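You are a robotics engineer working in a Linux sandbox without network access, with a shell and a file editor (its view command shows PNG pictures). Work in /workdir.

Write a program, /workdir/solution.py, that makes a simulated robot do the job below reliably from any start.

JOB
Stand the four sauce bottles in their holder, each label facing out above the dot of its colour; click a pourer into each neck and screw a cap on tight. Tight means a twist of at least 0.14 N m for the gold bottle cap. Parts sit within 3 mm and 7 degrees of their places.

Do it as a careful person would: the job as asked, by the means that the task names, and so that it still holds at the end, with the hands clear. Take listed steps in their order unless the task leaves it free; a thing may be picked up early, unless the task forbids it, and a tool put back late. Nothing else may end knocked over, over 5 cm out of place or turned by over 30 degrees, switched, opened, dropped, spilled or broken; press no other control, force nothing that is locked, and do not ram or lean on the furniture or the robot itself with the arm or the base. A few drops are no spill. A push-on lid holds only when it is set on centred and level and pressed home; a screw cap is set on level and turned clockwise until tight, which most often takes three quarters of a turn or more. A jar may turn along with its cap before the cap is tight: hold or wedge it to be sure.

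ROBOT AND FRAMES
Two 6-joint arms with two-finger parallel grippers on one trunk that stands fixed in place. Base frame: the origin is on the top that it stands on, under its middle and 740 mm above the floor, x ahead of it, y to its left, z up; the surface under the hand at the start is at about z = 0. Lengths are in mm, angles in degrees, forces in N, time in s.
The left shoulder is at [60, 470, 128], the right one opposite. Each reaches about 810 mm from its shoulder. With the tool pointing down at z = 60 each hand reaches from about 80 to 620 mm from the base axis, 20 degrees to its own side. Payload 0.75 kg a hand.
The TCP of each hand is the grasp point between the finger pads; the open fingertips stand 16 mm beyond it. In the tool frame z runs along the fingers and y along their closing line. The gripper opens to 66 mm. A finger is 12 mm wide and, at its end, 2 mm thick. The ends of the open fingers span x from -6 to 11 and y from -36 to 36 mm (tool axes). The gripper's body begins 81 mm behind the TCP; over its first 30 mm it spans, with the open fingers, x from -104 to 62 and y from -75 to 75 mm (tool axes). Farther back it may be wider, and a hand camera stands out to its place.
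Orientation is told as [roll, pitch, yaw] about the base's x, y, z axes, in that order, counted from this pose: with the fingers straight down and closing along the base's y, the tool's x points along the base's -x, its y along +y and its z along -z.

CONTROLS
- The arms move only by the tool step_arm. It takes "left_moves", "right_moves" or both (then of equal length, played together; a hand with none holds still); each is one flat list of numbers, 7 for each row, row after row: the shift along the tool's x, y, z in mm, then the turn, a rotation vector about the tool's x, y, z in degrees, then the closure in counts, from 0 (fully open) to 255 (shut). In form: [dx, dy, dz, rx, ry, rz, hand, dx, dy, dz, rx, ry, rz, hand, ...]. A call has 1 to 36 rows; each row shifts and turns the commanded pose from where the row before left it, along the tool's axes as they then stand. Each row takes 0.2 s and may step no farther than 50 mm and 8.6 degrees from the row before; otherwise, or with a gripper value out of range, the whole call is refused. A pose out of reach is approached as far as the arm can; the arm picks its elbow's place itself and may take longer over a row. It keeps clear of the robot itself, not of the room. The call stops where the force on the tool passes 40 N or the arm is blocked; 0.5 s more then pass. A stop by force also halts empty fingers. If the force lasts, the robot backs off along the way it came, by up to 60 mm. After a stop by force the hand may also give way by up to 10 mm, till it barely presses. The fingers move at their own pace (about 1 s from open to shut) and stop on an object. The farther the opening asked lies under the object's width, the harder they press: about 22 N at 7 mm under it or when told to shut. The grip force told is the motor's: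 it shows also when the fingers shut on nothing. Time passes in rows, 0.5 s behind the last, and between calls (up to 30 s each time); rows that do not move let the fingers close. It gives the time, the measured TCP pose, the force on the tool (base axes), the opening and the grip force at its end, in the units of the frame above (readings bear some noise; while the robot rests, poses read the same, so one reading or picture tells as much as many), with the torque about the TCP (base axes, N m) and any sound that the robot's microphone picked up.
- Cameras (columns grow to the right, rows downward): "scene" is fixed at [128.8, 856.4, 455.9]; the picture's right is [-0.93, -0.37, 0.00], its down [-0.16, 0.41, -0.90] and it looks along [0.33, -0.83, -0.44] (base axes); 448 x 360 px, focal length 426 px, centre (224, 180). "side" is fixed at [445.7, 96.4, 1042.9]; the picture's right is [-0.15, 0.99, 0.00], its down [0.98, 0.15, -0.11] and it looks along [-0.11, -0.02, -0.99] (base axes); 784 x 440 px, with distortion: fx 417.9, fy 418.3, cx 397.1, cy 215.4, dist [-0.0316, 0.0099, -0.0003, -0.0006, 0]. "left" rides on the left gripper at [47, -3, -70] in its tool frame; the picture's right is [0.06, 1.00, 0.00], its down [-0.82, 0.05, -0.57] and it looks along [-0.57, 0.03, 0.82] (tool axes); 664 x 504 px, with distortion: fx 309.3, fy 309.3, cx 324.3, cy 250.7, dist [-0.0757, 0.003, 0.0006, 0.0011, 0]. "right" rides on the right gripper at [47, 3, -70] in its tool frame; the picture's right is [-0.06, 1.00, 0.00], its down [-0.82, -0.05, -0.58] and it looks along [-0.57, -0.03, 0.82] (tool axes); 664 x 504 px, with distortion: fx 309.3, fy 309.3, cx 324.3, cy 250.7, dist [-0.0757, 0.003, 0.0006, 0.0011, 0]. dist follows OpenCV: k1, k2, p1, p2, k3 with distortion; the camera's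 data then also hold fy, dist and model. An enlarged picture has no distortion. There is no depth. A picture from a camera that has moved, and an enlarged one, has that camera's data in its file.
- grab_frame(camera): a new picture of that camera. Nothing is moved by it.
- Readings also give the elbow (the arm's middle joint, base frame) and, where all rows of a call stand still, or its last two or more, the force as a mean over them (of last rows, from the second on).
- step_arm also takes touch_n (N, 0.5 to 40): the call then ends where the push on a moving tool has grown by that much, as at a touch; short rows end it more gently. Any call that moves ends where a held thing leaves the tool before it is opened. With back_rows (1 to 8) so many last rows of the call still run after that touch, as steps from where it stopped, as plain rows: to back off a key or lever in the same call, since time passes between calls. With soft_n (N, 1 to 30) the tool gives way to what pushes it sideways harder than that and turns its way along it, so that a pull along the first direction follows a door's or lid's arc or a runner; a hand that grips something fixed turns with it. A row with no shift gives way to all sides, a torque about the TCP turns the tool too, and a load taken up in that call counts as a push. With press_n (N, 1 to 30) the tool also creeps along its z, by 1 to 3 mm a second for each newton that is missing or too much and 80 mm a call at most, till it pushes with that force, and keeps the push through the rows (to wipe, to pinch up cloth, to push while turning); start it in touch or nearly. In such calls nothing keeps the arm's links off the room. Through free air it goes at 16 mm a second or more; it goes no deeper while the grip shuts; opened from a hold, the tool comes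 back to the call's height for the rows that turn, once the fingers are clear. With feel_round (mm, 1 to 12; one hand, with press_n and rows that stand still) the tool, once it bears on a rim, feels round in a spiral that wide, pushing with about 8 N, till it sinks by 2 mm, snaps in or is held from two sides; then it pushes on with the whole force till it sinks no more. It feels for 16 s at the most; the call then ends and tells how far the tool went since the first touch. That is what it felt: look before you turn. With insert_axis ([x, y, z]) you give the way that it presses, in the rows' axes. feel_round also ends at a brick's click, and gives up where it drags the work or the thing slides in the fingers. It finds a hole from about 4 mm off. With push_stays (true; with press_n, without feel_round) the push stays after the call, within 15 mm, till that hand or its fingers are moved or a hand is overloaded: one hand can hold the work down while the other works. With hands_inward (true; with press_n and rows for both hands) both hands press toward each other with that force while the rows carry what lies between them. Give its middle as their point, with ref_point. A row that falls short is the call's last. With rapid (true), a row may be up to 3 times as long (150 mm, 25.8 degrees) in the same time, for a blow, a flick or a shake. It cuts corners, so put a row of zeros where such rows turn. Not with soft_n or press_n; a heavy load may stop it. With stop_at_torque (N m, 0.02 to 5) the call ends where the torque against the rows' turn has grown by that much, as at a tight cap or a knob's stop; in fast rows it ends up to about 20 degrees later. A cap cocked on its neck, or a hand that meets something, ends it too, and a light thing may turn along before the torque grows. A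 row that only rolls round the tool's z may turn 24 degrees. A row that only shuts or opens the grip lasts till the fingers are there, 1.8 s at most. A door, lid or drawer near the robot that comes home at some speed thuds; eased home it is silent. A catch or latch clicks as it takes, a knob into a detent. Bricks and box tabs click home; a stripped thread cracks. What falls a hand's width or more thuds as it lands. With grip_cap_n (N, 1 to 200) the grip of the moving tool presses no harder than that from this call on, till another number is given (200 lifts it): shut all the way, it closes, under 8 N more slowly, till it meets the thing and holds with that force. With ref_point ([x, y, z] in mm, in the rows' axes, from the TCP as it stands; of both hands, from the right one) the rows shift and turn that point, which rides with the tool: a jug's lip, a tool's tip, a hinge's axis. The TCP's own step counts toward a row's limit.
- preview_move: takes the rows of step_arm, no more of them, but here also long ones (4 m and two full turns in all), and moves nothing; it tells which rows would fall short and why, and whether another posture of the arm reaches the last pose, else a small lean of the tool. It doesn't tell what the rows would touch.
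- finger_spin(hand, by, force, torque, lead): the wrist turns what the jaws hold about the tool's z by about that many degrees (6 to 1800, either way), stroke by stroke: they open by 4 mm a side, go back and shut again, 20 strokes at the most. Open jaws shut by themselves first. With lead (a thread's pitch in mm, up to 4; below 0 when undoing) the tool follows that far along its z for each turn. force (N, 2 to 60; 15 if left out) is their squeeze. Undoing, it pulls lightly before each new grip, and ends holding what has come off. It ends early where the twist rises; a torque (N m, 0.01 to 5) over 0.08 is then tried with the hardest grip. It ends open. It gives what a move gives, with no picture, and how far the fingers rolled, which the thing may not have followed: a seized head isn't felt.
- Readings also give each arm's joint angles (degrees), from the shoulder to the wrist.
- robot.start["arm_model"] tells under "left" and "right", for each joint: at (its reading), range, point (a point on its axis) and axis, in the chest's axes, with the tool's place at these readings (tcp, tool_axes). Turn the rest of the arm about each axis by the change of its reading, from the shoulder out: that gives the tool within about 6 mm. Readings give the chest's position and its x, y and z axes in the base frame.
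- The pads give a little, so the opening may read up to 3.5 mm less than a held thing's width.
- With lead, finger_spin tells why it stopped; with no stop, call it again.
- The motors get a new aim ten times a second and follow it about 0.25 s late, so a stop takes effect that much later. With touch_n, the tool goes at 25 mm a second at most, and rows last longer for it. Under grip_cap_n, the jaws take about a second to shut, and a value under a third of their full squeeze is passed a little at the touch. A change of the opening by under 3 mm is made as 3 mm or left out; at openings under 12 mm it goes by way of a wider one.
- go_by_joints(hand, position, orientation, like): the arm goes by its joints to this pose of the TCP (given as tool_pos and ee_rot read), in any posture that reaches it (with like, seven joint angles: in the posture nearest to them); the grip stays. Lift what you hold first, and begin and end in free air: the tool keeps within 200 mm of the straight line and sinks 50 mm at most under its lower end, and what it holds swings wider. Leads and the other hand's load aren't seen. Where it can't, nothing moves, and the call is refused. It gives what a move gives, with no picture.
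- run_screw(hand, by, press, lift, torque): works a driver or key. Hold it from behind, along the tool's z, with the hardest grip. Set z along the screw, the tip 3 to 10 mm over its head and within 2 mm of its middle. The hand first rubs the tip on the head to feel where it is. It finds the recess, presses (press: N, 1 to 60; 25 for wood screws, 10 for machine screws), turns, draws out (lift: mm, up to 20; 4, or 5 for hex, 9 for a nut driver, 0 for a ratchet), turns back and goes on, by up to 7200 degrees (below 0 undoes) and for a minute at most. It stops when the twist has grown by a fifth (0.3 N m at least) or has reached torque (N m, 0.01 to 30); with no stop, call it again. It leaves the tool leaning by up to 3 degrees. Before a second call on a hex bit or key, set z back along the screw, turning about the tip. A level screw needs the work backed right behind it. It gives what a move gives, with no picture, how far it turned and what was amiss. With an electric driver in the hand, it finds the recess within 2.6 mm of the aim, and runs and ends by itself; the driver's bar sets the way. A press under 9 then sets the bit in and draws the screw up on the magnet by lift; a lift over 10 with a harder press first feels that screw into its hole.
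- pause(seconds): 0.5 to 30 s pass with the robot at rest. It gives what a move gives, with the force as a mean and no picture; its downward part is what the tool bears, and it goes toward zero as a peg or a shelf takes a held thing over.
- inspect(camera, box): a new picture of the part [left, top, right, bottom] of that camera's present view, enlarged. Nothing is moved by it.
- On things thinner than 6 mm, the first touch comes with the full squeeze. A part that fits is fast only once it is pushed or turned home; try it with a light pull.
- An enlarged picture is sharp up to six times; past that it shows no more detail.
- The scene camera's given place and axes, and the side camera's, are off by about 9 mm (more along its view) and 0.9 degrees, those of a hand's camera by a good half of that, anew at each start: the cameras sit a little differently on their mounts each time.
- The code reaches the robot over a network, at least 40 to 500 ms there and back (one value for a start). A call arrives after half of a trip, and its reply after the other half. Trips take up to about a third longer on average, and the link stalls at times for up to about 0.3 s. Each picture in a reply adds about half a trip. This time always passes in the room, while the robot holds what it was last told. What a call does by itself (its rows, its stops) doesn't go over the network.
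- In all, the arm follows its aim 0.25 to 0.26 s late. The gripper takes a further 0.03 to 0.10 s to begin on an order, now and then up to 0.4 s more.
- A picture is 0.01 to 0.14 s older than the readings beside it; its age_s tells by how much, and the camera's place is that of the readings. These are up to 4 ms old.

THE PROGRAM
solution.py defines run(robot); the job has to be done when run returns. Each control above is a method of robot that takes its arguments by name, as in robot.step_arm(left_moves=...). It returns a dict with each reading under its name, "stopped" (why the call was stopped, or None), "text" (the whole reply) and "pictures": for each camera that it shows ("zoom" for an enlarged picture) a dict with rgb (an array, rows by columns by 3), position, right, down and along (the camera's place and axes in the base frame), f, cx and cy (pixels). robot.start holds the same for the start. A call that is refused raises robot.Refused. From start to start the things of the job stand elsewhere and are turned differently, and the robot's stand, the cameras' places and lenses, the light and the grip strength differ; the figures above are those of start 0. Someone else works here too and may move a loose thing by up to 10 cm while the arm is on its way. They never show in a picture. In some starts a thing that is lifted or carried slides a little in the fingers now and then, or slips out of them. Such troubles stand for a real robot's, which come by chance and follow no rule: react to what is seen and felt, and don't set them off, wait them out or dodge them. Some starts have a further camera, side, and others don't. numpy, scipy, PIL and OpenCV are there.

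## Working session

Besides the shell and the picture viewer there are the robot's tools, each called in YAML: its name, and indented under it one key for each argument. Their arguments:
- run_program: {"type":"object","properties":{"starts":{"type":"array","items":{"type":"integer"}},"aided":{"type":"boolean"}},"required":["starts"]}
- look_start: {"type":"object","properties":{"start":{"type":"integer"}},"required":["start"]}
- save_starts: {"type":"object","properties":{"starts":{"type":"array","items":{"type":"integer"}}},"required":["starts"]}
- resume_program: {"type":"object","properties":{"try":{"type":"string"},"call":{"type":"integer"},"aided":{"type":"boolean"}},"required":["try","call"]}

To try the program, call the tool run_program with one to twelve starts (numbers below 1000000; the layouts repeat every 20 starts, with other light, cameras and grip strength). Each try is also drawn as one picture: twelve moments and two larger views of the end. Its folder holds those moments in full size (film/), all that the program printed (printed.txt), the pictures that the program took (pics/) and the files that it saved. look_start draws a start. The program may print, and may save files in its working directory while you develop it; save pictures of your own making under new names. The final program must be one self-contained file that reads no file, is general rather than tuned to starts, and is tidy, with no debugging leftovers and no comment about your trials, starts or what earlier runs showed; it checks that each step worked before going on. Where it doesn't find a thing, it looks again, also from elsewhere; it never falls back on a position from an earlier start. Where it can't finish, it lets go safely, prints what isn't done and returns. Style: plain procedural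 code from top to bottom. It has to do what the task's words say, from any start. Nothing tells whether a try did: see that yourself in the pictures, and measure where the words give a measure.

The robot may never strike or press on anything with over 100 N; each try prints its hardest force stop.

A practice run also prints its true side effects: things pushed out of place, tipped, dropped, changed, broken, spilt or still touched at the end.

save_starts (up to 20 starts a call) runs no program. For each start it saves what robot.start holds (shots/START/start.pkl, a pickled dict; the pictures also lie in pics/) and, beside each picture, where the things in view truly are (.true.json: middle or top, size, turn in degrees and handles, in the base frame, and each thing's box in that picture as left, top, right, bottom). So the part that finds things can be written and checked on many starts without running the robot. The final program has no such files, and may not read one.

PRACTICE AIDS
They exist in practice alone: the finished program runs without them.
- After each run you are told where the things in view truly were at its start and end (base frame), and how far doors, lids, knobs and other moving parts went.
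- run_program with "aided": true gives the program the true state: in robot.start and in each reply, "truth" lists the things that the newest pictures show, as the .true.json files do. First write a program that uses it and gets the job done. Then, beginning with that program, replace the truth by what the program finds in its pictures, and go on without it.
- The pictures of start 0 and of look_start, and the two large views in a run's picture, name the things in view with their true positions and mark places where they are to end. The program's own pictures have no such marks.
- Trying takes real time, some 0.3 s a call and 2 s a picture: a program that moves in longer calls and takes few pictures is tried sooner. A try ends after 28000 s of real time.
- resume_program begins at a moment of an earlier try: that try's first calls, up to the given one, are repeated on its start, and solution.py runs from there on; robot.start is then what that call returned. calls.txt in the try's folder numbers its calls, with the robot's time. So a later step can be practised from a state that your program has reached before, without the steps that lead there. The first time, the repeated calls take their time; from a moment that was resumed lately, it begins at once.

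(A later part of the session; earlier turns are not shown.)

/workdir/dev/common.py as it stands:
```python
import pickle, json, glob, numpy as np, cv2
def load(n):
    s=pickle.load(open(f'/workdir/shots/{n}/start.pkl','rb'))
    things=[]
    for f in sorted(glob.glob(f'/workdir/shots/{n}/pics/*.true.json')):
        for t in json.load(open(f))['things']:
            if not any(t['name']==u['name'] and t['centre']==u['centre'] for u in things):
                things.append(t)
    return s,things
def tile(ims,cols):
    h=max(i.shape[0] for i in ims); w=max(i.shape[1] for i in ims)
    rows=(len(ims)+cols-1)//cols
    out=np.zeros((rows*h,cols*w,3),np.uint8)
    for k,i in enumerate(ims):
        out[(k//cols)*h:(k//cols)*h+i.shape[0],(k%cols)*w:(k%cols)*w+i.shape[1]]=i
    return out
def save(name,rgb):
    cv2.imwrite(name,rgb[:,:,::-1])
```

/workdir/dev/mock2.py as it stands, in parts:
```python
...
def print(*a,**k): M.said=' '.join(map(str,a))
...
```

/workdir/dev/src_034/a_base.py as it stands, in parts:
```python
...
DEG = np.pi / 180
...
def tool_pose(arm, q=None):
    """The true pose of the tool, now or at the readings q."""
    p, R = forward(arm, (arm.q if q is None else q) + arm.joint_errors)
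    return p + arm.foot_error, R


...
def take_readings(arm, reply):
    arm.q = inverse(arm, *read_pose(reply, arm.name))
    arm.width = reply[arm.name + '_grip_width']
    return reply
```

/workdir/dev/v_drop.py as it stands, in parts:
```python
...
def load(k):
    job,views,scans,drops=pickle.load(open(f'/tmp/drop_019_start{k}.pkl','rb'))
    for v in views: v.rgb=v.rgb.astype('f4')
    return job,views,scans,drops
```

run_program:
  starts: [220,221,242,243,244,245,246,247,248,249,250,251]
  aided: true

```text
start 220: the program ran to its end; ended at 1137 s after 495 calls; force stops 0; side effects: none; picture: runs/035_start220/film.png
truly, at the start (base frame, mm): oak bottle holder middle [279.0, 167.0, 16.0], turned 5.0 degrees; chocolate sauce bottle middle [382.0, 40.0, 52.0], turned -35.0 degrees; raspberry sauce bottle middle [415.0, 331.0, 52.0], turned 150.0 degrees; lemon sauce bottle middle [423.0, -207.0, 52.0], turned -32.0 degrees; blueberry sauce bottle middle [668.0, 256.0, 52.0], turned -114.0 degrees; white pourer middle [203.0, 404.0, 12.0], turned -167.0 degrees; white pourer middle [549.0, 384.0, 12.0], turned 173.0 degrees; white pourer middle [486.0, 223.0, 12.0], turned 14.0 degrees; white pourer middle [332.0, 301.0, 12.0], turned -139.0 degrees; gold bottle cap middle [474.0, 54.0, 16.0], turned 38.0 degrees; gold bottle cap middle [381.0, -50.0, 16.0], turned 118.0 degrees; gold bottle cap middle [279.0, -246.0, 16.0], turned -43.0 degrees; gold bottle cap middle [311.0, -62.0, 16.0], turned -65.0 degrees; bottling leaflet middle [650.0, -5.0, 133.0], turned -93.0 degrees
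truly, at the end (base frame, mm): oak bottle holder middle [279.0, 167.0, 16.0], turned 5.0 degrees; chocolate sauce bottle middle [169.0, 157.0, 62.0], turned 3.0 degrees; raspberry sauce bottle middle [242.0, 164.0, 62.0], turned 3.0 degrees; lemon sauce bottle middle [317.0, 171.0, 62.0], turned 4.0 degrees; blueberry sauce bottle middle [390.0, 177.0, 62.0], turned 4.0 degrees; white pourer middle [242.0, 164.0, 117.0], turned -40.0 degrees; white pourer middle [317.0, 171.0, 117.0], turned -61.0 degrees; white pourer middle [390.0, 177.0, 117.0], turned 146.0 degrees; white pourer middle [169.0, 157.0, 117.0], turned -24.0 degrees; gold bottle cap middle [169.0, 157.0, 116.0], turned 65.0 degrees; gold bottle cap middle [317.0, 171.0, 116.0], turned -74.0 degrees; gold bottle cap middle [390.0, 177.0, 116.0], turned 179.0 degrees; gold bottle cap middle [242.0, 164.0, 116.0], turned 109.0 degrees
Done: four bottles stand in the holder, with pourers clicked in and caps tight.
troubles: ['there is no room for the hand at a cap', 'there is no room for the hand at a cap']

start 221: the program ran to its end; ended at 1131 s after 550 calls; force stops 0; side effects: none; picture: runs/035_start221/film.png
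truly, at the start (base frame, mm): oak bottle holder middle [424.0, 87.0, 16.0], turned 119.0 degrees; chocolate sauce bottle middle [202.0, 48.0, 52.0], turned -87.0 degrees; raspberry sauce bottle middle [300.0, 453.0, 52.0], turned 93.0 degrees; lemon sauce bottle middle [390.0, -310.0, 52.0], turned 21.0 degrees; blueberry sauce bottle middle [419.0, 349.0, 52.0], turned 111.0 degrees; white pourer middle [285.0, 70.0, 12.0], turned -4.0 degrees; white pourer middle [199.0, 103.0, 12.0], turned -73.0 degrees; white pourer middle [176.0, 161.0, 12.0], turned -136.0 degrees; white pourer middle [272.0, 391.0, 12.0], turned -173.0 degrees; gold bottle cap middle [191.0, -130.0, 16.0], turned -29.0 degrees; gold bottle cap middle [337.0, -133.0, 16.0], turned 164.0 degrees; gold bottle cap middle [430.0, -167.0, 16.0], turned 126.0 degrees; gold bottle cap middle [186.0, -234.0, 16.0], turned -17.0 degrees; bottling leaflet middle [645.0, 121.0, 133.0], turned -90.0 degrees
truly, at the end (base frame, mm): oak bottle holder middle [406.0, 77.0, 16.0], turned 112.0 degrees; chocolate sauce bottle middle [447.0, -26.0, 62.0], turned 110.0 degrees; raspberry sauce bottle middle [420.0, 43.0, 62.0], turned 109.0 degrees; lemon sauce bottle middle [392.0, 111.0, 62.0], turned 112.0 degrees; blueberry sauce bottle middle [365.0, 180.0, 62.0], turned 110.0 degrees; white pourer middle [447.0, -26.0, 117.0], turned 90.0 degrees; white pourer middle [365.0, 180.0, 117.0], turned 130.0 degrees; white pourer middle [392.0, 111.0, 117.0], turned 63.0 degrees; white pourer middle [420.0, 43.0, 117.0], turned -21.0 degrees; gold bottle cap middle [420.0, 43.0, 116.0], turned 178.0 degrees; gold bottle cap middle [392.0, 111.0, 116.0], turned 19.0 degrees; gold bottle cap middle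 [365.0, 180.0, 116.0], turned -36.0 degrees; gold bottle cap middle [447.0, -26.0, 116.0], turned 152.0 degrees
Done: four bottles stand in the holder, with pourers clicked in and caps tight.
troubles: []

start 242: the program ran to its end; ended at 1266 s after 610 calls; force stops 0; side effects: none; picture: runs/035_start242/film.png
truly, at the start (base frame, mm): oak bottle holder middle [171.0, 112.0, 16.0], turned -1.0 degrees; chocolate sauce bottle middle [187.0, -353.0, 52.0], turned -65.0 degrees; raspberry sauce bottle middle [510.0, 341.0, 52.0], turned -9.0 degrees; lemon sauce bottle middle [547.0, -321.0, 52.0], turned 50.0 degrees; blueberry sauce bottle middle [463.0, 201.0, 52.0], turned 132.0 degrees; white pourer middle [457.0, 4.0, 12.0], turned -152.0 degrees; white pourer middle [220.0, 237.0, 12.0], turned -147.0 degrees; white pourer middle [322.0, -93.0, 12.0], turned -121.0 degrees; white pourer middle [383.0, 307.0, 12.0], turned 101.0 degrees; gold bottle cap middle [289.0, -4.0, 16.0], turned 139.0 degrees; gold bottle cap middle [301.0, -266.0, 16.0], turned 0.0 degrees; gold bottle cap middle [373.0, -32.0, 16.0], turned 26.0 degrees; gold bottle cap middle [164.0, -44.0, 16.0], turned -152.0 degrees; bottling leaflet middle [608.0, -38.0, 133.0], turned -91.0 degrees
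truly, at the end (base frame, mm): oak bottle holder middle [181.0, 117.0, 16.0], turned -9.0 degrees; chocolate sauce bottle middle [72.0, 135.0, 62.0], turned -9.0 degrees; raspberry sauce bottle middle [145.0, 123.0, 62.0], turned -10.0 degrees; lemon sauce bottle middle [218.0, 111.0, 62.0], turned -9.0 degrees; blueberry sauce bottle middle [291.0, 100.0, 62.0], turned -11.0 degrees; white pourer middle [218.0, 111.0, 117.0], turned -33.0 degrees; white pourer middle [145.0, 123.0, 117.0], turned 102.0 degrees; white pourer middle [291.0, 100.0, 117.0], turned -32.0 degrees; white pourer middle [72.0, 135.0, 117.0], turned -79.0 degrees; gold bottle cap middle [72.0, 135.0, 116.0], turned -156.0 degrees; gold bottle cap middle [291.0, 100.0, 116.0], turned 178.0 degrees; gold bottle cap middle [218.0, 111.0, 116.0], turned -141.0 degrees; gold bottle cap middle [145.0, 123.0, 116.0], turned -10.0 degrees
Done: four bottles stand in the holder, with pourers clicked in and caps tight.
troubles: ['a pourer is not where it was']

start 243: the program ran to its end; ended at 1333 s after 524 calls; force stops 0; side effects: none; picture: runs/035_start243/film.png
truly, at the start (base frame, mm): oak bottle holder middle [266.0, -60.0, 16.0], turned 91.0 degrees; chocolate sauce bottle middle [409.0, -2.0, 52.0], turned -138.0 degrees; raspberry sauce bottle middle [379.0, 154.0, 52.0], turned 72.0 degrees; lemon sauce bottle middle [412.0, -266.0, 52.0], turned -98.0 degrees; blueberry sauce bottle middle [439.0, 298.0, 52.0], turned 12.0 degrees; white pourer middle [287.0, 300.0, 12.0], turned -70.0 degrees; white pourer middle [157.0, 85.0, 12.0], turned -51.0 degrees; white pourer middle [542.0, 238.0, 12.0], turned 168.0 degrees; white pourer middle [397.0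, 68.0, 12.0], turned -7.0 degrees; gold bottle cap middle [475.0, -351.0, 16.0], turned 147.0 degrees; gold bottle cap middle [313.0, -276.0, 16.0], turned -110.0 degrees; gold bottle cap middle [391.0, -110.0, 16.0], turned -74.0 degrees; gold bottle cap middle [386.0, -366.0, 16.0], turned -39.0 degrees
truly, at the end (base frame, mm): oak bottle holder middle [265.0, -60.0, 16.0], turned 91.0 degrees; chocolate sauce bottle middle [267.0, -171.0, 62.0], turned 90.0 degrees; raspberry sauce bottle middle [266.0, -97.0, 62.0], turned 90.0 degrees; lemon sauce bottle middle [265.0, -23.0, 62.0], turned 89.0 degrees; blueberry sauce bottle middle [264.0, 51.0, 62.0], turned 89.0 degrees; white pourer middle [264.0, 51.0, 117.0], turned 59.0 degrees; white pourer middle [267.0, -171.0, 117.0], turned 133.0 degrees; white pourer middle [265.0, -23.0, 117.0], turned -45.0 degrees; white pourer middle [266.0, -97.0, 117.0], turned 170.0 degrees; gold bottle cap middle [265.0, -23.0, 116.0], turned -9.0 degrees; gold bottle cap middle [266.0, -97.0, 116.0], turned 20.0 degrees; gold bottle cap middle [264.0, 51.0, 116.0], turned -80.0 degrees; gold bottle cap middle [267.0, -171.0, 116.0], turned 155.0 degrees
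Done: four bottles stand in the holder, with pourers clicked in and caps tight.
troubles: []

start 244: the program ran to its end; ended at 1286 s after 564 calls; force stops 0; side effects: none; picture: runs/035_start244/film.png
truly, at the start (base frame, mm): oak bottle holder middle [261.0, 9.0, 16.0], turned 128.0 degrees; chocolate sauce bottle middle [432.0, -106.0, 52.0], turned -102.0 degrees; raspberry sauce bottle middle [344.0, 216.0, 52.0], turned -67.0 degrees; lemon sauce bottle middle [280.0, -362.0, 52.0], turned -157.0 degrees; blueberry sauce bottle middle [101.0, 203.0, 52.0], turned -154.0 degrees; white pourer middle [432.0, 69.0, 12.0], turned -162.0 degrees; white pourer middle [435.0, 283.0, 12.0], turned -8.0 degrees; white pourer middle [241.0, 236.0, 12.0], turned 75.0 degrees; white pourer middle [403.0, 351.0, 12.0], turned 171.0 degrees; gold bottle cap middle [206.0, -192.0, 16.0], turned 16.0 degrees; gold bottle cap middle [300.0, -209.0, 16.0], turned -3.0 degrees; gold bottle cap middle [389.0, -230.0, 16.0], turned 104.0 degrees; gold bottle cap middle [91.0, -320.0, 16.0], turned -74.0 degrees; bottling leaflet middle [602.0, 16.0, 133.0], turned -92.0 degrees
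truly, at the end (base frame, mm): oak bottle holder middle [260.0, 9.0, 16.0], turned 127.0 degrees; chocolate sauce bottle middle [328.0, -79.0, 62.0], turned 125.0 degrees; raspberry sauce bottle middle [283.0, -20.0, 62.0], turned 125.0 degrees; lemon sauce bottle middle [238.0, 38.0, 62.0], turned 126.0 degrees; blueberry sauce bottle middle [193.0, 97.0, 62.0], turned 125.0 degrees; white pourer middle [328.0, -79.0, 117.0], turned -51.0 degrees; white pourer middle [283.0, -20.0, 117.0], turned 114.0 degrees; white pourer middle [238.0, 38.0, 117.0], turned -147.0 degrees; white pourer middle [193.0, 97.0, 117.0], turned -84.0 degrees; gold bottle cap middle [328.0, -79.0, 116.0], turned 170.0 degrees; gold bottle cap middle [283.0, -20.0, 116.0], turned 174.0 degrees; gold bottle cap middle [238.0, 38.0, 116.0], turned 137.0 degrees; gold bottle cap middle [193.0, 97.0, 116.0], turned -90.0 degrees
Done: four bottles stand in the holder, with pourers clicked in and caps tight.
troubles: ['a pourer is not where it was']

start 245: the program ran to its end; ended at 1213 s after 540 calls; force stops 0; side effects: none; picture: runs/035_start245/film.png
truly, at the start (base frame, mm): oak bottle holder middle [334.0, 142.0, 16.0], turned -91.0 degrees; chocolate sauce bottle middle [343.0, -153.0, 52.0], turned 172.0 degrees; raspberry sauce bottle middle [110.0, 264.0, 52.0], turned 37.0 degrees; lemon sauce bottle middle [417.0, 41.0, 52.0], turned -27.0 degrees; blueberry sauce bottle middle [426.0, 427.0, 52.0], turned -140.0 degrees; white pourer middle [418.0, 167.0, 12.0], turned -126.0 degrees; white pourer middle [243.0, 188.0, 12.0], turned 129.0 degrees; white pourer middle [143.0, 178.0, 12.0], turned -36.0 degrees; white pourer middle [261.0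, 320.0, 12.0], turned -156.0 degrees; gold bottle cap middle [365.0, -318.0, 16.0], turned 179.0 degrees; gold bottle cap middle [476.0, -173.0, 16.0], turned -14.0 degrees; gold bottle cap middle [264.0, -176.0, 16.0], turned -48.0 degrees; gold bottle cap middle [233.0, -19.0, 16.0], turned -124.0 degrees; bottling leaflet middle [615.0, 119.0, 133.0], turned -91.0 degrees
truly, at the end (base frame, mm): oak bottle holder middle [334.0, 142.0, 16.0], turned -91.0 degrees; chocolate sauce bottle middle [336.0, 253.0, 62.0], turned -93.0 degrees; raspberry sauce bottle middle [335.0, 179.0, 62.0], turned -93.0 degrees; lemon sauce bottle middle [333.0, 105.0, 62.0], turned -93.0 degrees; blueberry sauce bottle middle [333.0, 31.0, 62.0], turned -92.0 degrees; white pourer middle [333.0, 31.0, 117.0], turned 20.0 degrees; white pourer middle [333.0, 105.0, 117.0], turned 25.0 degrees; white pourer middle [335.0, 179.0, 117.0], turned 123.0 degrees; white pourer middle [336.0, 253.0, 117.0], turned -40.0 degrees; gold bottle cap middle [333.0, 31.0, 116.0], turned 39.0 degrees; gold bottle cap middle [333.0, 105.0, 116.0], turned -179.0 degrees; gold bottle cap middle [335.0, 179.0, 116.0], turned 122.0 degrees; gold bottle cap middle [336.0, 253.0, 116.0], turned 11.0 degrees
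Done: four bottles stand in the holder, with pourers clicked in and caps tight.
troubles: ['there is no room for the hand at a bottle', 'a cap is not where it was']

start 246: the program ran to its end; ended at 1127 s after 559 calls; force stops 0; side effects: none; picture: runs/035_start246/film.png
truly, at the start (base frame, mm): oak bottle holder middle [245.0, -190.0, 16.0], turned 3.0 degrees; chocolate sauce bottle middle [467.0, -282.0, 52.0], turned -11.0 degrees; raspberry sauce bottle middle [306.0, 96.0, 52.0], turned 28.0 degrees; lemon sauce bottle middle [259.0, -308.0, 52.0], turned -24.0 degrees; blueberry sauce bottle middle [391.0, 245.0, 52.0], turned -150.0 degrees; white pourer middle [139.0, 205.0, 12.0], turned -20.0 degrees; white pourer middle [303.0, 406.0, 12.0], turned -76.0 degrees; white pourer middle [175.0, 139.0, 12.0], turned 3.0 degrees; white pourer middle [537.0, 345.0, 12.0], turned -80.0 degrees; gold bottle cap middle [233.0, 48.0, 16.0], turned -17.0 degrees; gold bottle cap middle [341.0, -70.0, 16.0], turned 93.0 degrees; gold bottle cap middle [202.0, -50.0, 16.0], turned 94.0 degrees; gold bottle cap middle [410.0, -17.0, 16.0], turned -41.0 degrees; bottling leaflet middle [584.0, 14.0, 133.0], turned -96.0 degrees
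truly, at the end (base frame, mm): oak bottle holder middle [266.0, -190.0, 16.0], turned 9.0 degrees; chocolate sauce bottle middle [156.0, -208.0, 62.0], turned 7.0 degrees; raspberry sauce bottle middle [229.0, -196.0, 62.0], turned 7.0 degrees; lemon sauce bottle middle [302.0, -184.0, 62.0], turned 6.0 degrees; blueberry sauce bottle middle [375.0, -172.0, 62.0], turned 7.0 degrees; white pourer middle [229.0, -196.0, 117.0], turned 78.0 degrees; white pourer middle [302.0, -184.0, 117.0], turned -4.0 degrees; white pourer middle [156.0, -208.0, 117.0], turned -174.0 degrees; white pourer middle [375.0, -172.0, 117.0], turned -18.0 degrees; gold bottle cap middle [375.0, -172.0, 116.0], turned 94.0 degrees; gold bottle cap middle [156.0, -208.0, 116.0], turned -115.0 degrees; gold bottle cap middle [229.0, -196.0, 116.0], turned -125.0 degrees; gold bottle cap middle [302.0, -184.0, 116.0], turned 92.0 degrees
Done: four bottles stand in the holder, with pourers clicked in and caps tight.
troubles: ['a pourer is not where it was']

start 247: the program ran to its end; ended at 1233 s after 561 calls; force stops 0; side effects: none; picture: runs/035_start247/film.png
truly, at the start (base frame, mm): oak bottle holder middle [285.0, -143.0, 16.0], turned -179.0 degrees; chocolate sauce bottle middle [449.0, -455.0, 52.0], turned 137.0 degrees; raspberry sauce bottle middle [367.0, 231.0, 52.0], turned -78.0 degrees; lemon sauce bottle middle [458.0, -342.0, 52.0], turned 41.0 degrees; blueberry sauce bottle middle [204.0, 242.0, 52.0], turned -91.0 degrees; white pourer middle [366.0, 86.0, 12.0], turned -5.0 degrees; white pourer middle [312.0, 155.0, 12.0], turned 170.0 degrees; white pourer middle [462.0, 291.0, 12.0], turned -99.0 degrees; white pourer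 middle [435.0, -12.0, 12.0], turned 18.0 degrees; gold bottle cap middle [156.0, -296.0, 16.0], turned 106.0 degrees; gold bottle cap middle [282.0, 41.0, 16.0], turned -107.0 degrees; gold bottle cap middle [381.0, -243.0, 16.0], turned 129.0 degrees; gold bottle cap middle [318.0, -315.0, 16.0], turned -90.0 degrees
truly, at the end (base frame, mm): oak bottle holder middle [285.0, -143.0, 16.0], turned -180.0 degrees; chocolate sauce bottle middle [395.0, -143.0, 62.0], turned 179.0 degrees; raspberry sauce bottle middle [322.0, -143.0, 62.0], turned 179.0 degrees; lemon sauce bottle middle [248.0, -143.0, 62.0], turned 178.0 degrees; blueberry sauce bottle middle [174.0, -144.0, 62.0], turned 178.0 degrees; white pourer middle [322.0, -143.0, 117.0], turned -126.0 degrees; white pourer middle [248.0, -143.0, 117.0], turned 58.0 degrees; white pourer middle [174.0, -144.0, 117.0], turned 126.0 degrees; white pourer middle [395.0, -143.0, 117.0], turned 129.0 degrees; gold bottle cap middle [395.0, -143.0, 116.0], turned -97.0 degrees; gold bottle cap middle [174.0, -144.0, 116.0], turned 32.0 degrees; gold bottle cap middle [248.0, -143.0, 116.0], turned 48.0 degrees; gold bottle cap middle [322.0, -143.0, 116.0], turned 89.0 degrees
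Done: four bottles stand in the holder, with pourers clicked in and caps tight.
troubles: ['the fingers missed a pourer']

start 248: the program ran to its end; ended at 1730 s after 902 calls; force stops 0; side effects: none; picture: runs/035_start248/film.png
truly, at the start (base frame, mm): oak bottle holder middle [375.0, -82.0, 16.0], turned 90.0 degrees; chocolate sauce bottle middle [413.0, -309.0, 52.0], turned -3.0 degrees; raspberry sauce bottle middle [148.0, 73.0, 52.0], turned 56.0 degrees; lemon sauce bottle middle [185.0, -105.0, 52.0], turned 173.0 degrees; blueberry sauce bottle middle [350.0, 128.0, 52.0], turned 47.0 degrees; white pourer middle [127.0, 247.0, 12.0], turned -169.0 degrees; white pourer middle [488.0, 246.0, 12.0], turned 84.0 degrees; white pourer middle [458.0, -81.0, 12.0], turned -165.0 degrees; white pourer middle [203.0, 212.0, 12.0], turned 52.0 degrees; gold bottle cap middle [266.0, -74.0, 16.0], turned 15.0 degrees; gold bottle cap middle [214.0, -224.0, 16.0], turned 16.0 degrees; gold bottle cap middle [486.0, -452.0, 16.0], turned -80.0 degrees; gold bottle cap middle [268.0, -266.0, 16.0], turned 3.0 degrees; bottling leaflet middle [604.0, -120.0, 133.0], turned -92.0 degrees
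truly, at the end (base frame, mm): oak bottle holder middle [375.0, -82.0, 16.0], turned 90.0 degrees; chocolate sauce bottle middle [375.0, -193.0, 62.0], turned 88.0 degrees; raspberry sauce bottle middle [375.0, -119.0, 62.0], turned 87.0 degrees; lemon sauce bottle middle [375.0, -45.0, 62.0], turned 88.0 degrees; blueberry sauce bottle middle [374.0, 29.0, 62.0], turned 90.0 degrees; white pourer middle [375.0, -119.0, 117.0], turned -63.0 degrees; white pourer middle [375.0, -45.0, 117.0], turned 148.0 degrees; white pourer middle [375.0, -193.0, 117.0], turned -114.0 degrees; white pourer middle [374.0, 29.0, 117.0], turned -148.0 degrees; gold bottle cap middle [380.0, 33.0, 124.0], turned 1.0 degrees; gold bottle cap middle [375.0, -119.0, 116.0], turned 163.0 degrees; gold bottle cap middle [375.0, -45.0, 116.0], turned 134.0 degrees; gold bottle cap middle [375.0, -193.0, 116.0], turned -141.0 degrees
Not done: the cap at the blue dot - troubles: the right arm was stopped: stopped in row 6 (right hand): the held thing left the tool; the commanded pose is now the measured one; a pourer is not where it was; a cap is not where it was; a cap has come off its bottle; no cap was found; no cap was found; no cap was found; no cap was found; no cap was found; no cap was found
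troubles: ['the right arm was stopped: stopped in row 6 (right hand): the held thing left the tool; the commanded pose is now the measured one', 'a pourer is not where it was', 'a cap is not where it was', 'a cap has come off its bottle', 'no cap was found', 'no cap was found', 'no cap was found', 'no cap was found', 'no cap was found', 'no cap was found']

start 249: the program ran to its end; ended at 1135 s after 532 calls; force stops 0; side effects: none; picture: runs/035_start249/film.png
truly, at the start (base frame, mm): oak bottle holder middle [363.0, 92.0, 16.0], turned -178.0 degrees; chocolate sauce bottle middle [464.0, -81.0, 52.0], turned -111.0 degrees; raspberry sauce bottle middle [307.0, 229.0, 52.0], turned -2.0 degrees; lemon sauce bottle middle [327.0, -41.0, 52.0], turned -138.0 degrees; blueberry sauce bottle middle [578.0, 361.0, 52.0], turned 180.0 degrees; white pourer middle [439.0, 320.0, 12.0], turned 42.0 degrees; white pourer middle [247.0, 365.0, 12.0], turned 27.0 degrees; white pourer middle [459.0, 188.0, 12.0], turned -54.0 degrees; white pourer middle [473.0, 384.0, 12.0], turned -5.0 degrees; gold bottle cap middle [448.0, -278.0, 16.0], turned -41.0 degrees; gold bottle cap middle [497.0, -150.0, 16.0], turned 88.0 degrees; gold bottle cap middle [321.0, -271.0, 16.0], turned -73.0 degrees; gold bottle cap middle [355.0, -122.0, 16.0], turned 46.0 degrees; bottling leaflet middle [652.0, 69.0, 133.0], turned -91.0 degrees
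truly, at the end (base frame, mm): oak bottle holder middle [347.0, 109.0, 16.0], turned -170.0 degrees; chocolate sauce bottle middle [456.0, 129.0, 62.0], turned -172.0 degrees; raspberry sauce bottle middle [384.0, 115.0, 62.0], turned -171.0 degrees; lemon sauce bottle middle [311.0, 102.0, 62.0], turned -172.0 degrees; blueberry sauce bottle middle [239.0, 88.0, 62.0], turned -171.0 degrees; white pourer middle [384.0, 115.0, 117.0], turned 171.0 degrees; white pourer middle [456.0, 129.0, 117.0], turned 176.0 degrees; white pourer middle [239.0, 88.0, 117.0], turned 147.0 degrees; white pourer middle [311.0, 102.0, 117.0], turned 115.0 degrees; gold bottle cap middle [239.0, 88.0, 116.0], turned -139.0 degrees; gold bottle cap middle [384.0, 115.0, 116.0], turned -22.0 degrees; gold bottle cap middle [311.0, 102.0, 116.0], turned -179.0 degrees; gold bottle cap middle [456.0, 129.0, 116.0], turned -45.0 degrees
Done: four bottles stand in the holder, with pourers clicked in and caps tight.
troubles: []

start 250: the program ran to its end; ended at 1088 s after 551 calls; force stops 0; side effects: none; picture: runs/035_start250/film.png
truly, at the start (base frame, mm): oak bottle holder middle [251.0, 210.0, 16.0], turned 166.0 degrees; chocolate sauce bottle middle [407.0, -104.0, 52.0], turned 89.0 degrees; raspberry sauce bottle middle [510.0, 151.0, 52.0], turned 31.0 degrees; lemon sauce bottle middle [161.0, 80.0, 52.0], turned 2.0 degrees; blueberry sauce bottle middle [270.0, 434.0, 52.0], turned -41.0 degrees; white pourer middle [486.0, 303.0, 12.0], turned -139.0 degrees; white pourer middle [286.0, -90.0, 12.0], turned 166.0 degrees; white pourer middle [474.0, 356.0, 12.0], turned -5.0 degrees; white pourer middle [336.0, 416.0, 12.0], turned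 -91.0 degrees; gold bottle cap middle [523.0, -4.0, 16.0], turned -49.0 degrees; gold bottle cap middle [350.0, -331.0, 16.0], turned 103.0 degrees; gold bottle cap middle [485.0, 69.0, 16.0], turned 38.0 degrees; gold bottle cap middle [314.0, -256.0, 16.0], turned -110.0 degrees; bottling leaflet middle [666.0, 7.0, 133.0], turned -90.0 degrees
truly, at the end (base frame, mm): oak bottle holder middle [251.0, 210.0, 16.0], turned 166.0 degrees; chocolate sauce bottle middle [359.0, 183.0, 62.0], turned 164.0 degrees; raspberry sauce bottle middle [287.0, 201.0, 62.0], turned 164.0 degrees; lemon sauce bottle middle [215.0, 218.0, 62.0], turned 164.0 degrees; blueberry sauce bottle middle [143.0, 236.0, 62.0], turned 163.0 degrees; white pourer middle [215.0, 218.0, 117.0], turned -23.0 degrees; white pourer middle [143.0, 236.0, 117.0], turned -47.0 degrees; white pourer middle [287.0, 201.0, 117.0], turned 93.0 degrees; white pourer middle [359.0, 183.0, 117.0], turned 39.0 degrees; gold bottle cap middle [287.0, 201.0, 116.0], turned 62.0 degrees; gold bottle cap middle [143.0, 236.0, 116.0], turned -77.0 degrees; gold bottle cap middle [359.0, 183.0, 116.0], turned -177.0 degrees; gold bottle cap middle [215.0, 218.0, 116.0], turned 113.0 degrees
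Done: four bottles stand in the holder, with pourers clicked in and caps tight.
troubles: ['a pourer is not where it was']

start 251: the program ran to its end; ended at 1185 s after 573 calls; force stops 0; side effects: none; picture: runs/035_start251/film.png
truly, at the start (base frame, mm): oak bottle holder middle [294.0, -69.0, 16.0], turned 170.0 degrees; chocolate sauce bottle middle [335.0, -446.0, 52.0], turned 150.0 degrees; raspberry sauce bottle middle [388.0, 160.0, 52.0], turned 156.0 degrees; lemon sauce bottle middle [440.0, -225.0, 52.0], turned -129.0 degrees; blueberry sauce bottle middle [402.0, 247.0, 52.0], turned 32.0 degrees; white pourer middle [450.0, 183.0, 12.0], turned -87.0 degrees; white pourer middle [612.0, 249.0, 12.0], turned 4.0 degrees; white pourer middle [162.0, 340.0, 12.0], turned 73.0 degrees; white pourer middle [284.0, 159.0, 12.0], turned 148.0 degrees; gold bottle cap middle [144.0, -248.0, 16.0], turned -26.0 degrees; gold bottle cap middle [267.0, -299.0, 16.0], turned 154.0 degrees; gold bottle cap middle [326.0, -168.0, 16.0], turned 171.0 degrees; gold bottle cap middle [248.0, -235.0, 16.0], turned 23.0 degrees; bottling leaflet middle [594.0, -49.0, 133.0], turned -86.0 degrees
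truly, at the end (base frame, mm): oak bottle holder middle [293.0, -70.0, 16.0], turned 170.0 degrees; chocolate sauce bottle middle [403.0, -89.0, 62.0], turned 167.0 degrees; raspberry sauce bottle middle [330.0, -76.0, 62.0], turned 168.0 degrees; lemon sauce bottle middle [257.0, -64.0, 62.0], turned 168.0 degrees; blueberry sauce bottle middle [184.0, -51.0, 62.0], turned 168.0 degrees; white pourer middle [184.0, -51.0, 117.0], turned 91.0 degrees; white pourer middle [257.0, -64.0, 117.0], turned -32.0 degrees; white pourer middle [403.0, -89.0, 117.0], turned 23.0 degrees; gold bottle cap middle [403.0, -89.0, 116.0], turned 104.0 degrees; gold bottle cap middle [330.0, -76.0, 116.0], turned -67.0 degrees; gold bottle cap middle [184.0, -51.0, 116.0], turned 89.0 degrees; gold bottle cap middle [257.0, -64.0, 116.0], turned -158.0 degrees
Done: four bottles stand in the holder, with pourers clicked in and caps tight.
troubles: ['the fingers missed a pourer']
```

```bash
cd /workdir; grep -n "== done \[3 3 3 2\]" runs/035_start248/say.txt | head -1; awk '/== done \[3 3 3 2\]/{f=1} f' runs/035_start248/say.txt | cut -c1-230 | head -50; for s in 220 247 251; do echo "--- $s"; grep -B5 -A3 TROUBLE runs/035_start$s/say.txt | cut -c1-200 | head -30; done
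```

```text
261:523 == done [3 3 3 2] clock 1132.60
523 == done [3 3 3 2] clock 1132.60
523 PICK cap left [267.71 -72.03  -0.  ] lean 0 cost 4
527   locate cap [266.67 -73.34   0.  ] 0.87 err [-0.3  0.1  0. ] tilt 0
529   locate cap [266.88 -73.22  -0.63] 0.77 err [-0.1  0.3 -0.6] tilt 0
535   trim [-0.01  0.34 -6.26] 5
536   closed 30.90 33.20
539   in hand [ 1.43  0.22 35.09] lean 0.3 0.82 w 30.90 at [365.33  49.19 152.6 ] err [-0.7  0.7 -0.4] tilt 1
539   locate pourer [375.36  30.33 104.74] 0.95 err [-0.6  0.8 -0.3] tilt 0
542   in hand [ 0.84  0.27 35.76] lean 0.3 0.85 w 30.90 at [379.72  29.29 120.85] err [-1.3  1.8 -1.2] tilt 1
547   trim [ 1.26 -0.17 -6.49] 5
549   step {'stop_at_torque': 0.25} roll 152 foot [381.44  28.27 115.28] tq 0.12 w 30.90 
549   let go at [381.44  28.27 115.28] [8.00 -12.70 5.90]
553   locate cap [387.1   30.39 103.62] 0.61 err [4.1 1.9 3.6] tilt 26
555   trim [-0.27 -0.63  1.99] 1
556   closed 29.50 33.40
557   step {'stop_at_torque': 0.25} roll 151 foot [386.66  29.25  97.37] tq 0.01 w 29.40 
557   let go at [386.66  29.25  97.37] [5.70 -8.20 4.90]
561 TROUBLE a cap is not where it was 0.37 [18 0.29]
561 == done [3 3 3 2] clock 1224.80
587 stock h(376,-81) l(510,-115) w(980,0) w(0,879) w(0,-920) b(377,-43) b(374,30) p(376,-118) b(376,-118) p(376,31) p(376,-191) b(375,-191) c(376,-44) c(387,29) c(375,-192) c(375,-118) p(377,-43)
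590 TROUBLE a cap has come off its bottle 0.43 [22 0.35]
590 == done [3 3 3 2] clock 1270.80
641 stock h(376,-81) l(510,-115) w(980,0) w(0,879) w(0,-920) b(377,-43) b(374,30) p(376,-118) b(376,-118) p(376,30) p(376,-191) b(375,-192) c(376,-44) c(375,-192) c(375,-118) p(377,-44)
641 TROUBLE no cap was found 0.07 [5 0.07]
641 == done [3 3 3 2] clock 1344.20
693 stock h(376,-81) l(510,-115) w(980,0) w(0,879) w(0,-920) b(377,-43) b(374,30) p(376,-118) b(376,-118) p(376,31) p(376,-191) b(375,-191) c(376,-44) c(375,-192) c(375,-118) p(377,-43)
693 TROUBLE no cap was found 0.07 [141 0.61]
693 == done [3 3 3 2] clock 1420.50
745 stock h(376,-81) l(510,-115) w(980,0) w(0,879) w(0,-920) b(377,-43) b(374,30) p(375,-117) b(376,-118) p(376,31) p(376,-191) b(375,-191) c(376,-44) c(375,-192) c(375,-118) p(376,-43)
745 TROUBLE no cap was found 0.07 [135 0.59]
745 == done [3 3 3 2] clock 1496.60
797 stock h(376,-81) l(510,-115) w(980,0) w(0,879) w(0,-920) b(377,-43) b(374,30) p(376,-118) b(376,-118) p(376,30) p(376,-191) b(375,-192) c(376,-44) c(375,-192) c(375,-118) p(377,-44)
797 TROUBLE no cap was found 0.07 [133 0.58]
797 == done [3 3 3 2] clock 1573.00
849 stock h(376,-81) l(510,-115) w(980,0) w(0,879) w(0,-920) b(377,-43) b(374,30) p(376,-118) b(376,-118) p(376,30) p(376,-191) b(375,-192) c(376,-44) c(375,-192) c(375,-118) p(377,-44)
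849 TROUBLE no cap was found 0.07 [139 0.60]
849 == done [3 3 3 2] clock 1648.90
901 stock h(376,-81) l(510,-115) w(980,0) w(0,879) w(0,-920) b(377,-43) b(374,30) p(376,-118) b(376,-118) p(376,30) p(376,-191) b(375,-192) c(376,-44) c(376,-192) c(376,-118) p(377,-44)
901 TROUBLE no cap was found 0.07 [130 0.57]
901 == done [3 3 3 2] clock 1724.90
902 == done [3 3 3 2] clock 1730.10
902 real 1484.69 cpu 152.86
--- 220
250   let go at [386.32 176.88 103.68] [-1.60 1.00 0.50]
253   locate pourer [386.11 176.94 106.47] 0.98 err [-0.5 -1.5  1.5] tilt 0
253 == done [2 2 2 2] clock 525.50
253 PICK cap left [471.18  54.66   0.  ] lean 0 cost 4
256   locate cap [471.79  54.61   0.  ] 0.93 err [ 1.2 -0.8  0. ] tilt 0
256 TROUBLE there is no room for the hand at a cap 0.90 [33 0.49]
256 == done [2 2 2 2] clock 537.90
257 PICK cap left [471.79  54.61   0.  ] lean 0 cost 4
259   locate cap [471.69  55.02   0.  ] 0.97 err [ 1.1 -0.4  0. ] tilt 0
--
299   let go at [164.71 159.    98.06] [0.90 -0.40 0.00]
303   locate cap [164.32 158.29  97.88] 0.82 err [-1.3 -0.1 -2.1] tilt 0
303 == done [3 2 2 2] clock 650.80
303 PICK cap left [307.66 -60.37  -0.  ] lean 0 cost 4
307   locate cap [308.58 -61.31  -0.  ] 0.88 err [ 1.  -0.7 -0. ] tilt 0
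307 TROUBLE there is no room for the hand at a cap 0.99 [46 0.81]
307 == done [3 2 2 2] clock 663.20
308 PICK cap right [308.58 -61.31  -0.  ] lean 0 cost 2
311   locate cap [308.69 -60.76   0.  ] 0.92 err [ 1.1 -0.2  0. ] tilt 0
--- 247
189 == done [1 1 1 1] clock 373.70
189 PICK pourer right [433.42  -9.52  -0.  ] lean 7 cost 2
191   locate pourer [433.85  -7.61   0.  ] 1.00 err [-0.8  2.3  0. ] tilt 0
193   locate pourer [433.39  -8.28  -0.68] 1.00 err [-1.3  1.6 -0.7] tilt 0
194   trim [-0.53  0.21 -1.09] 0
195 TROUBLE the fingers missed a pourer 1.00 [54 0.96]
195 == done [1 1 1 1] clock 389.90
195   let go at [437.56  -4.63 -39.6 ] [10.40 12.40 6.00]
230 EXAMINE pourer [435.  -7.   0.] -> [pourer [435.45  -8.19  -0.  ] 0 yaw 0] 0.92 err [-1.2  1.7 -0. ] tilt 0
--- 251
303 == done [2 2 2 1] clock 594.80
303 PICK pourer left [617.04 241.92  -0.  ] lean 7 cost 4
307   locate pourer [618.73 241.32  -0.  ] 1.00 err [ 5.  -2.3 -0. ] tilt 0
309   locate pourer [617.74 241.48  -0.61] 1.00 err [ 4.  -2.2 -0.6] tilt 0
311   trim [0.31 0.29 0.51] 1
312 TROUBLE the fingers missed a pourer 1.00 [56 1.00]
312 == done [2 2 2 1] clock 618.00
312   let go at [617.82 239.55  -4.48] [19.00 -6.70 9.20]
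347 EXAMINE pourer [618. 242.   0.] -> [pourer [619.74 240.42  -0.  ] 0 yaw 0] 0.92 err [ 5.  -3.2 -0. ] tilt 0
```

```bash
cd /workdir; cat /tmp/calls.py; cat > /tmp/c2.py <<'E'
exec(open('/workdir/dev/data.py').read())
run,a,b,name=sys.argv[1],int(sys.argv[2]),int(sys.argv[3]),sys.argv[4]
d=f'/workdir/runs/{run}/'; job=pickle.load(open(d+'ck_end.pkl','rb')); C=pickle.load(open(d+'calls.pkl','rb'))
arm=[x for x in job.arms if x.name==name][0]; print('errors',arm.joint_errors/DEG)
for n,f,kw,r,st in C:
    if a<=n<=b and name+'_tool_pos' in r and (name+'_moves' in kw or kw.get('hand')==name):
        take_readings(arm,r); cmd,lag=st[name]
        print(n,f[:4],len(kw.get(name+'_moves',[]))//7,'p',tool_pose(arm)[0].round(1),'q',(arm.q/DEG).round(2)[:5],'cmd-q',None if cmd is None else ((cmd-arm.q)/DEG).round(2)[:5],'xl',(lag[:,1:3]/DEG).round(2).ravel(),[k for k in r if 'reach' in k], r['stopped'] or '')
E
python3 /tmp/c2.py 035_start248 490 558 left
```

```text
import pickle,sys,numpy as np
run,a,b=sys.argv[1],int(sys.argv[2]),int(sys.argv[3])
C=pickle.load(open(f'/workdir/runs/{run}/calls.pkl','rb'))
arm=sys.argv[4]
for c in C:
    if a<=c[0]<=b:
        r=c[3]
        if arm+'_tool_pos' in r:
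            m=np.array(c[2].get(arm+'_moves',[])).reshape(-1,7)
            print(c[0],c[1][:4],len(m),m[:,:6].sum(0).round(0) if len(m) else '',r[arm+'_tool_pos'],r[arm+'_ee_rot'],'F',r[arm+'_force'],'w',r[arm+'_grip_width'],'t',r['clock'],str(r['stopped'])[:60] if r['stopped'] else '',r.get('heard',''),[v[:90] for k,v in r.items() if 'reach' in k])
        else:
            near=np.array([float(x) for x in sys.argv[5:7]])
            print(c[0],c[1],[(t['name'].split()[-1],t['centre'],t['tilt']) for t in r.get('truth') or [] if np.hypot(*(np.array(t['centre'][:2])-near))<40 and 'holder' not in t['name']])
errors [-0.6  -0.02  0.05  1.88 -0.58  2.01]
526 step 23 p [271.1 -73.5 139.4] q [-67.99  48.26  31.31  -2.19  94.03] cmd-q [-0.68 -1.77  2.66  0.58 -1.43] xl [-0.14 -0.22  0.02 -0.1 ] [] 
528 step 7 p [269.2 -79.   64.1] q [-68.37  58.07  26.64  -2.13  95.19] cmd-q [-0.44 -2.81  4.29  0.45 -2.28] xl [-0.14 -0.22  0.02 -0.1 ] [] 
530 step 10 p [268.6 -76.7  29.3] q [-68.34  57.54  34.34  -2.16  88.71] cmd-q [-0.45 -4.7   3.44  0.48 -1.89] xl [-0.14 -0.22  0.02 -0.1 ] [] 
531 step 4 p [263.5 -72.8  30.3] q [-68.36  57.35  34.55  -3.06  90.14] cmd-q [-0.43 -4.51  3.23  0.36 -1.32] xl [-0.14 -0.22  0.02 -0.1 ] [] 
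532 step 4 p [265.6 -73.4  34. ] q [-68.35  57.38  33.76  -2.59  90.59] cmd-q [-0.44 -4.54  4.02  0.5  -2.32] xl [-0.14 -0.22  0.02 -0.1 ] [] 
533 step 4 p [266.  -73.2  25.2] q [-68.32  57.18  35.82  -2.55  88.53] cmd-q [-0.47 -4.34  3.03  0.46 -1.56] xl [-0.14 -0.22  0.02 -0.1 ] [] 
534 step 4 p [265.5 -73.1  32. ] q [-68.35  57.25  34.4   -2.59  90.09] cmd-q [-0.44 -4.41  2.85  0.5  -1.67] xl [-0.14 -0.22  0.02 -0.1 ] [] 
535 step 4 p [266.2 -74.2  34.6] q [-68.35  57.18  34.03  -2.51  90.13] cmd-q [-0.44 -4.34  3.9   0.42 -2.71] xl [-0.14 -0.22  0.02 -0.1 ] [] 
536 step 2 p [266.3 -75.8  34.4] q [-68.38  56.7   35.    -2.57  88.9 ] cmd-q [-0.41 -3.86  2.93  0.48 -1.49] xl [-0.14 -0.22  0.02 -0.1 ] [] 
537 step 12 p [268.1 -76.9 201.9] q [-68.16  42.54  30.76  -2.85  92.55] cmd-q [-0.6  -4.31  3.19  0.67 -1.99] xl [-0.14 -0.22  0.02 -0.1 ] [] 
538 step 35 p [365.5  50.2 187.7] q [-53.26  36.61  43.01  -1.88 101.72] cmd-q [-0.43 -4.38  3.15  0.45 -1.78] xl [-0.14 -0.22  0.02 -0.1 ] [] 
540 step 7 p [380.3  29.8 178.3] q [-53.26  46.21  27.25  -1.88 107.43] cmd-q [-0.64 -2.48  3.32  0.46 -1.66] xl [-0.14 -0.22  0.02 -0.1 ] [] 
541 step 6 p [380.1  29.8 156.6] q [-53.29  44.24  35.23  -1.88 101.87] cmd-q [-0.62 -4.94  4.19  0.46 -2.36] xl [-0.14 -0.22  0.02 -0.1 ] [] 
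543 step 4 p [374.6  32.4 156.6] q [-53.59  44.01  35.69  -1.9  103.03] cmd-q [-0.62 -4.71  3.73  0.47 -1.69] xl [-0.14 -0.22  0.02 -0.1 ] [] 
544 step 4 p [375.3  30.9 161.4] q [-53.64  43.97  34.8   -1.86 103.2 ] cmd-q [-0.58 -4.68  4.62  0.44 -2.54] xl [-0.14 -0.22  0.02 -0.1 ] [] 
545 step 4 p [375.3  30.1 154.4] q [-53.7   43.83  36.43  -1.82 101.81] cmd-q [-0.51 -4.53  4.13  0.39 -2.18] xl [-0.14 -0.22  0.02 -0.1 ] [] 
546 step 4 p [375.   30.6 151.8] q [-53.7   43.86  36.88  -1.81 101.64] cmd-q [-0.52 -4.56  3.68  0.56 -2.01] xl [-0.14 -0.22  0.02 -0.1 ] [] 
547 step 4 p [374.7  30.7 162. ] q [-53.7   43.94  34.75  -1.87 103.28] cmd-q [-0.51 -4.64  4.09  0.79 -2.29] xl [-0.14 -0.22  0.02 -0.1 ] [] 
548 step 5 p [380.1  28.5 150.9] q [-53.39  43.28  38.1   -1.8   99.29] cmd-q [-0.2  -4.3   4.27  0.38 -2.4 ] xl [-0.14 -0.22  0.02 -0.1 ] [] 
549 step 35 p [380.7  29.2 151. ] q [-53.19  42.31  39.85  -2.08  97.87] cmd-q [-0.4  -3.34  2.52  0.66 -0.97] xl [-0.14 -0.22  0.02 -0.1 ] [] 
550 step 9 p [380.   31.3 192. ] q [-53.14  43.82  29.06  -2.03 106.1 ] cmd-q None xl [-0.14 -0.22  0.02 -0.1 ] [] 
551 step 14 p [381.4  31.5 187.8] q [-53.02  44.91  27.84  -2.03 106.92] cmd-q None xl [-0.14 -0.22  0.02 -0.1 ] [] 
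552 go_b 0 p [378.4  35.6 174.2] q [-53.01  44.87  30.62  -2.02 106.73] cmd-q None xl [-0.14 -0.22  0.02 -0.1 ] [] 
554 step 9 p [388.2  31.7 132.9] q [-52.6   42.94  42.18  -1.57  95.26] cmd-q [ 0.11 -0.37  0.02 -0.11  0.04] xl [-0.14 -0.22  0.02 -0.1 ] [] 
555 step 4 p [387.2  32.  130.6] q [-52.56  42.99  42.53  -1.87  95.2 ] cmd-q [ 0.06 -0.42 -0.33 -0.24  0.1 ] xl [-0.14 -0.22  0.02 -0.06] [] 
556 step 2 p [386.2  32.1 129.5] q [-52.57  43.2   42.36  -2.04  95.55] cmd-q [ 0.07 -0.63 -0.16 -0.07 -0.25] xl [-0.14 -0.22  0.02 -0.06] [] 
557 step 35 p [385.1  30.2 123.3] q [-52.62  43.18  43.6   -2.45  94.17] cmd-q [ 0.13 -0.61 -1.39  0.34  1.13] xl [-0.14 -0.22  0.02 -0.06] [] 
558 step 9 p [385.7  32.8 156.9] q [-52.45  44.01  35.6   -2.35 101.31] cmd-q None xl [-0.14 -0.22  0.02 -0.06] [] 
```

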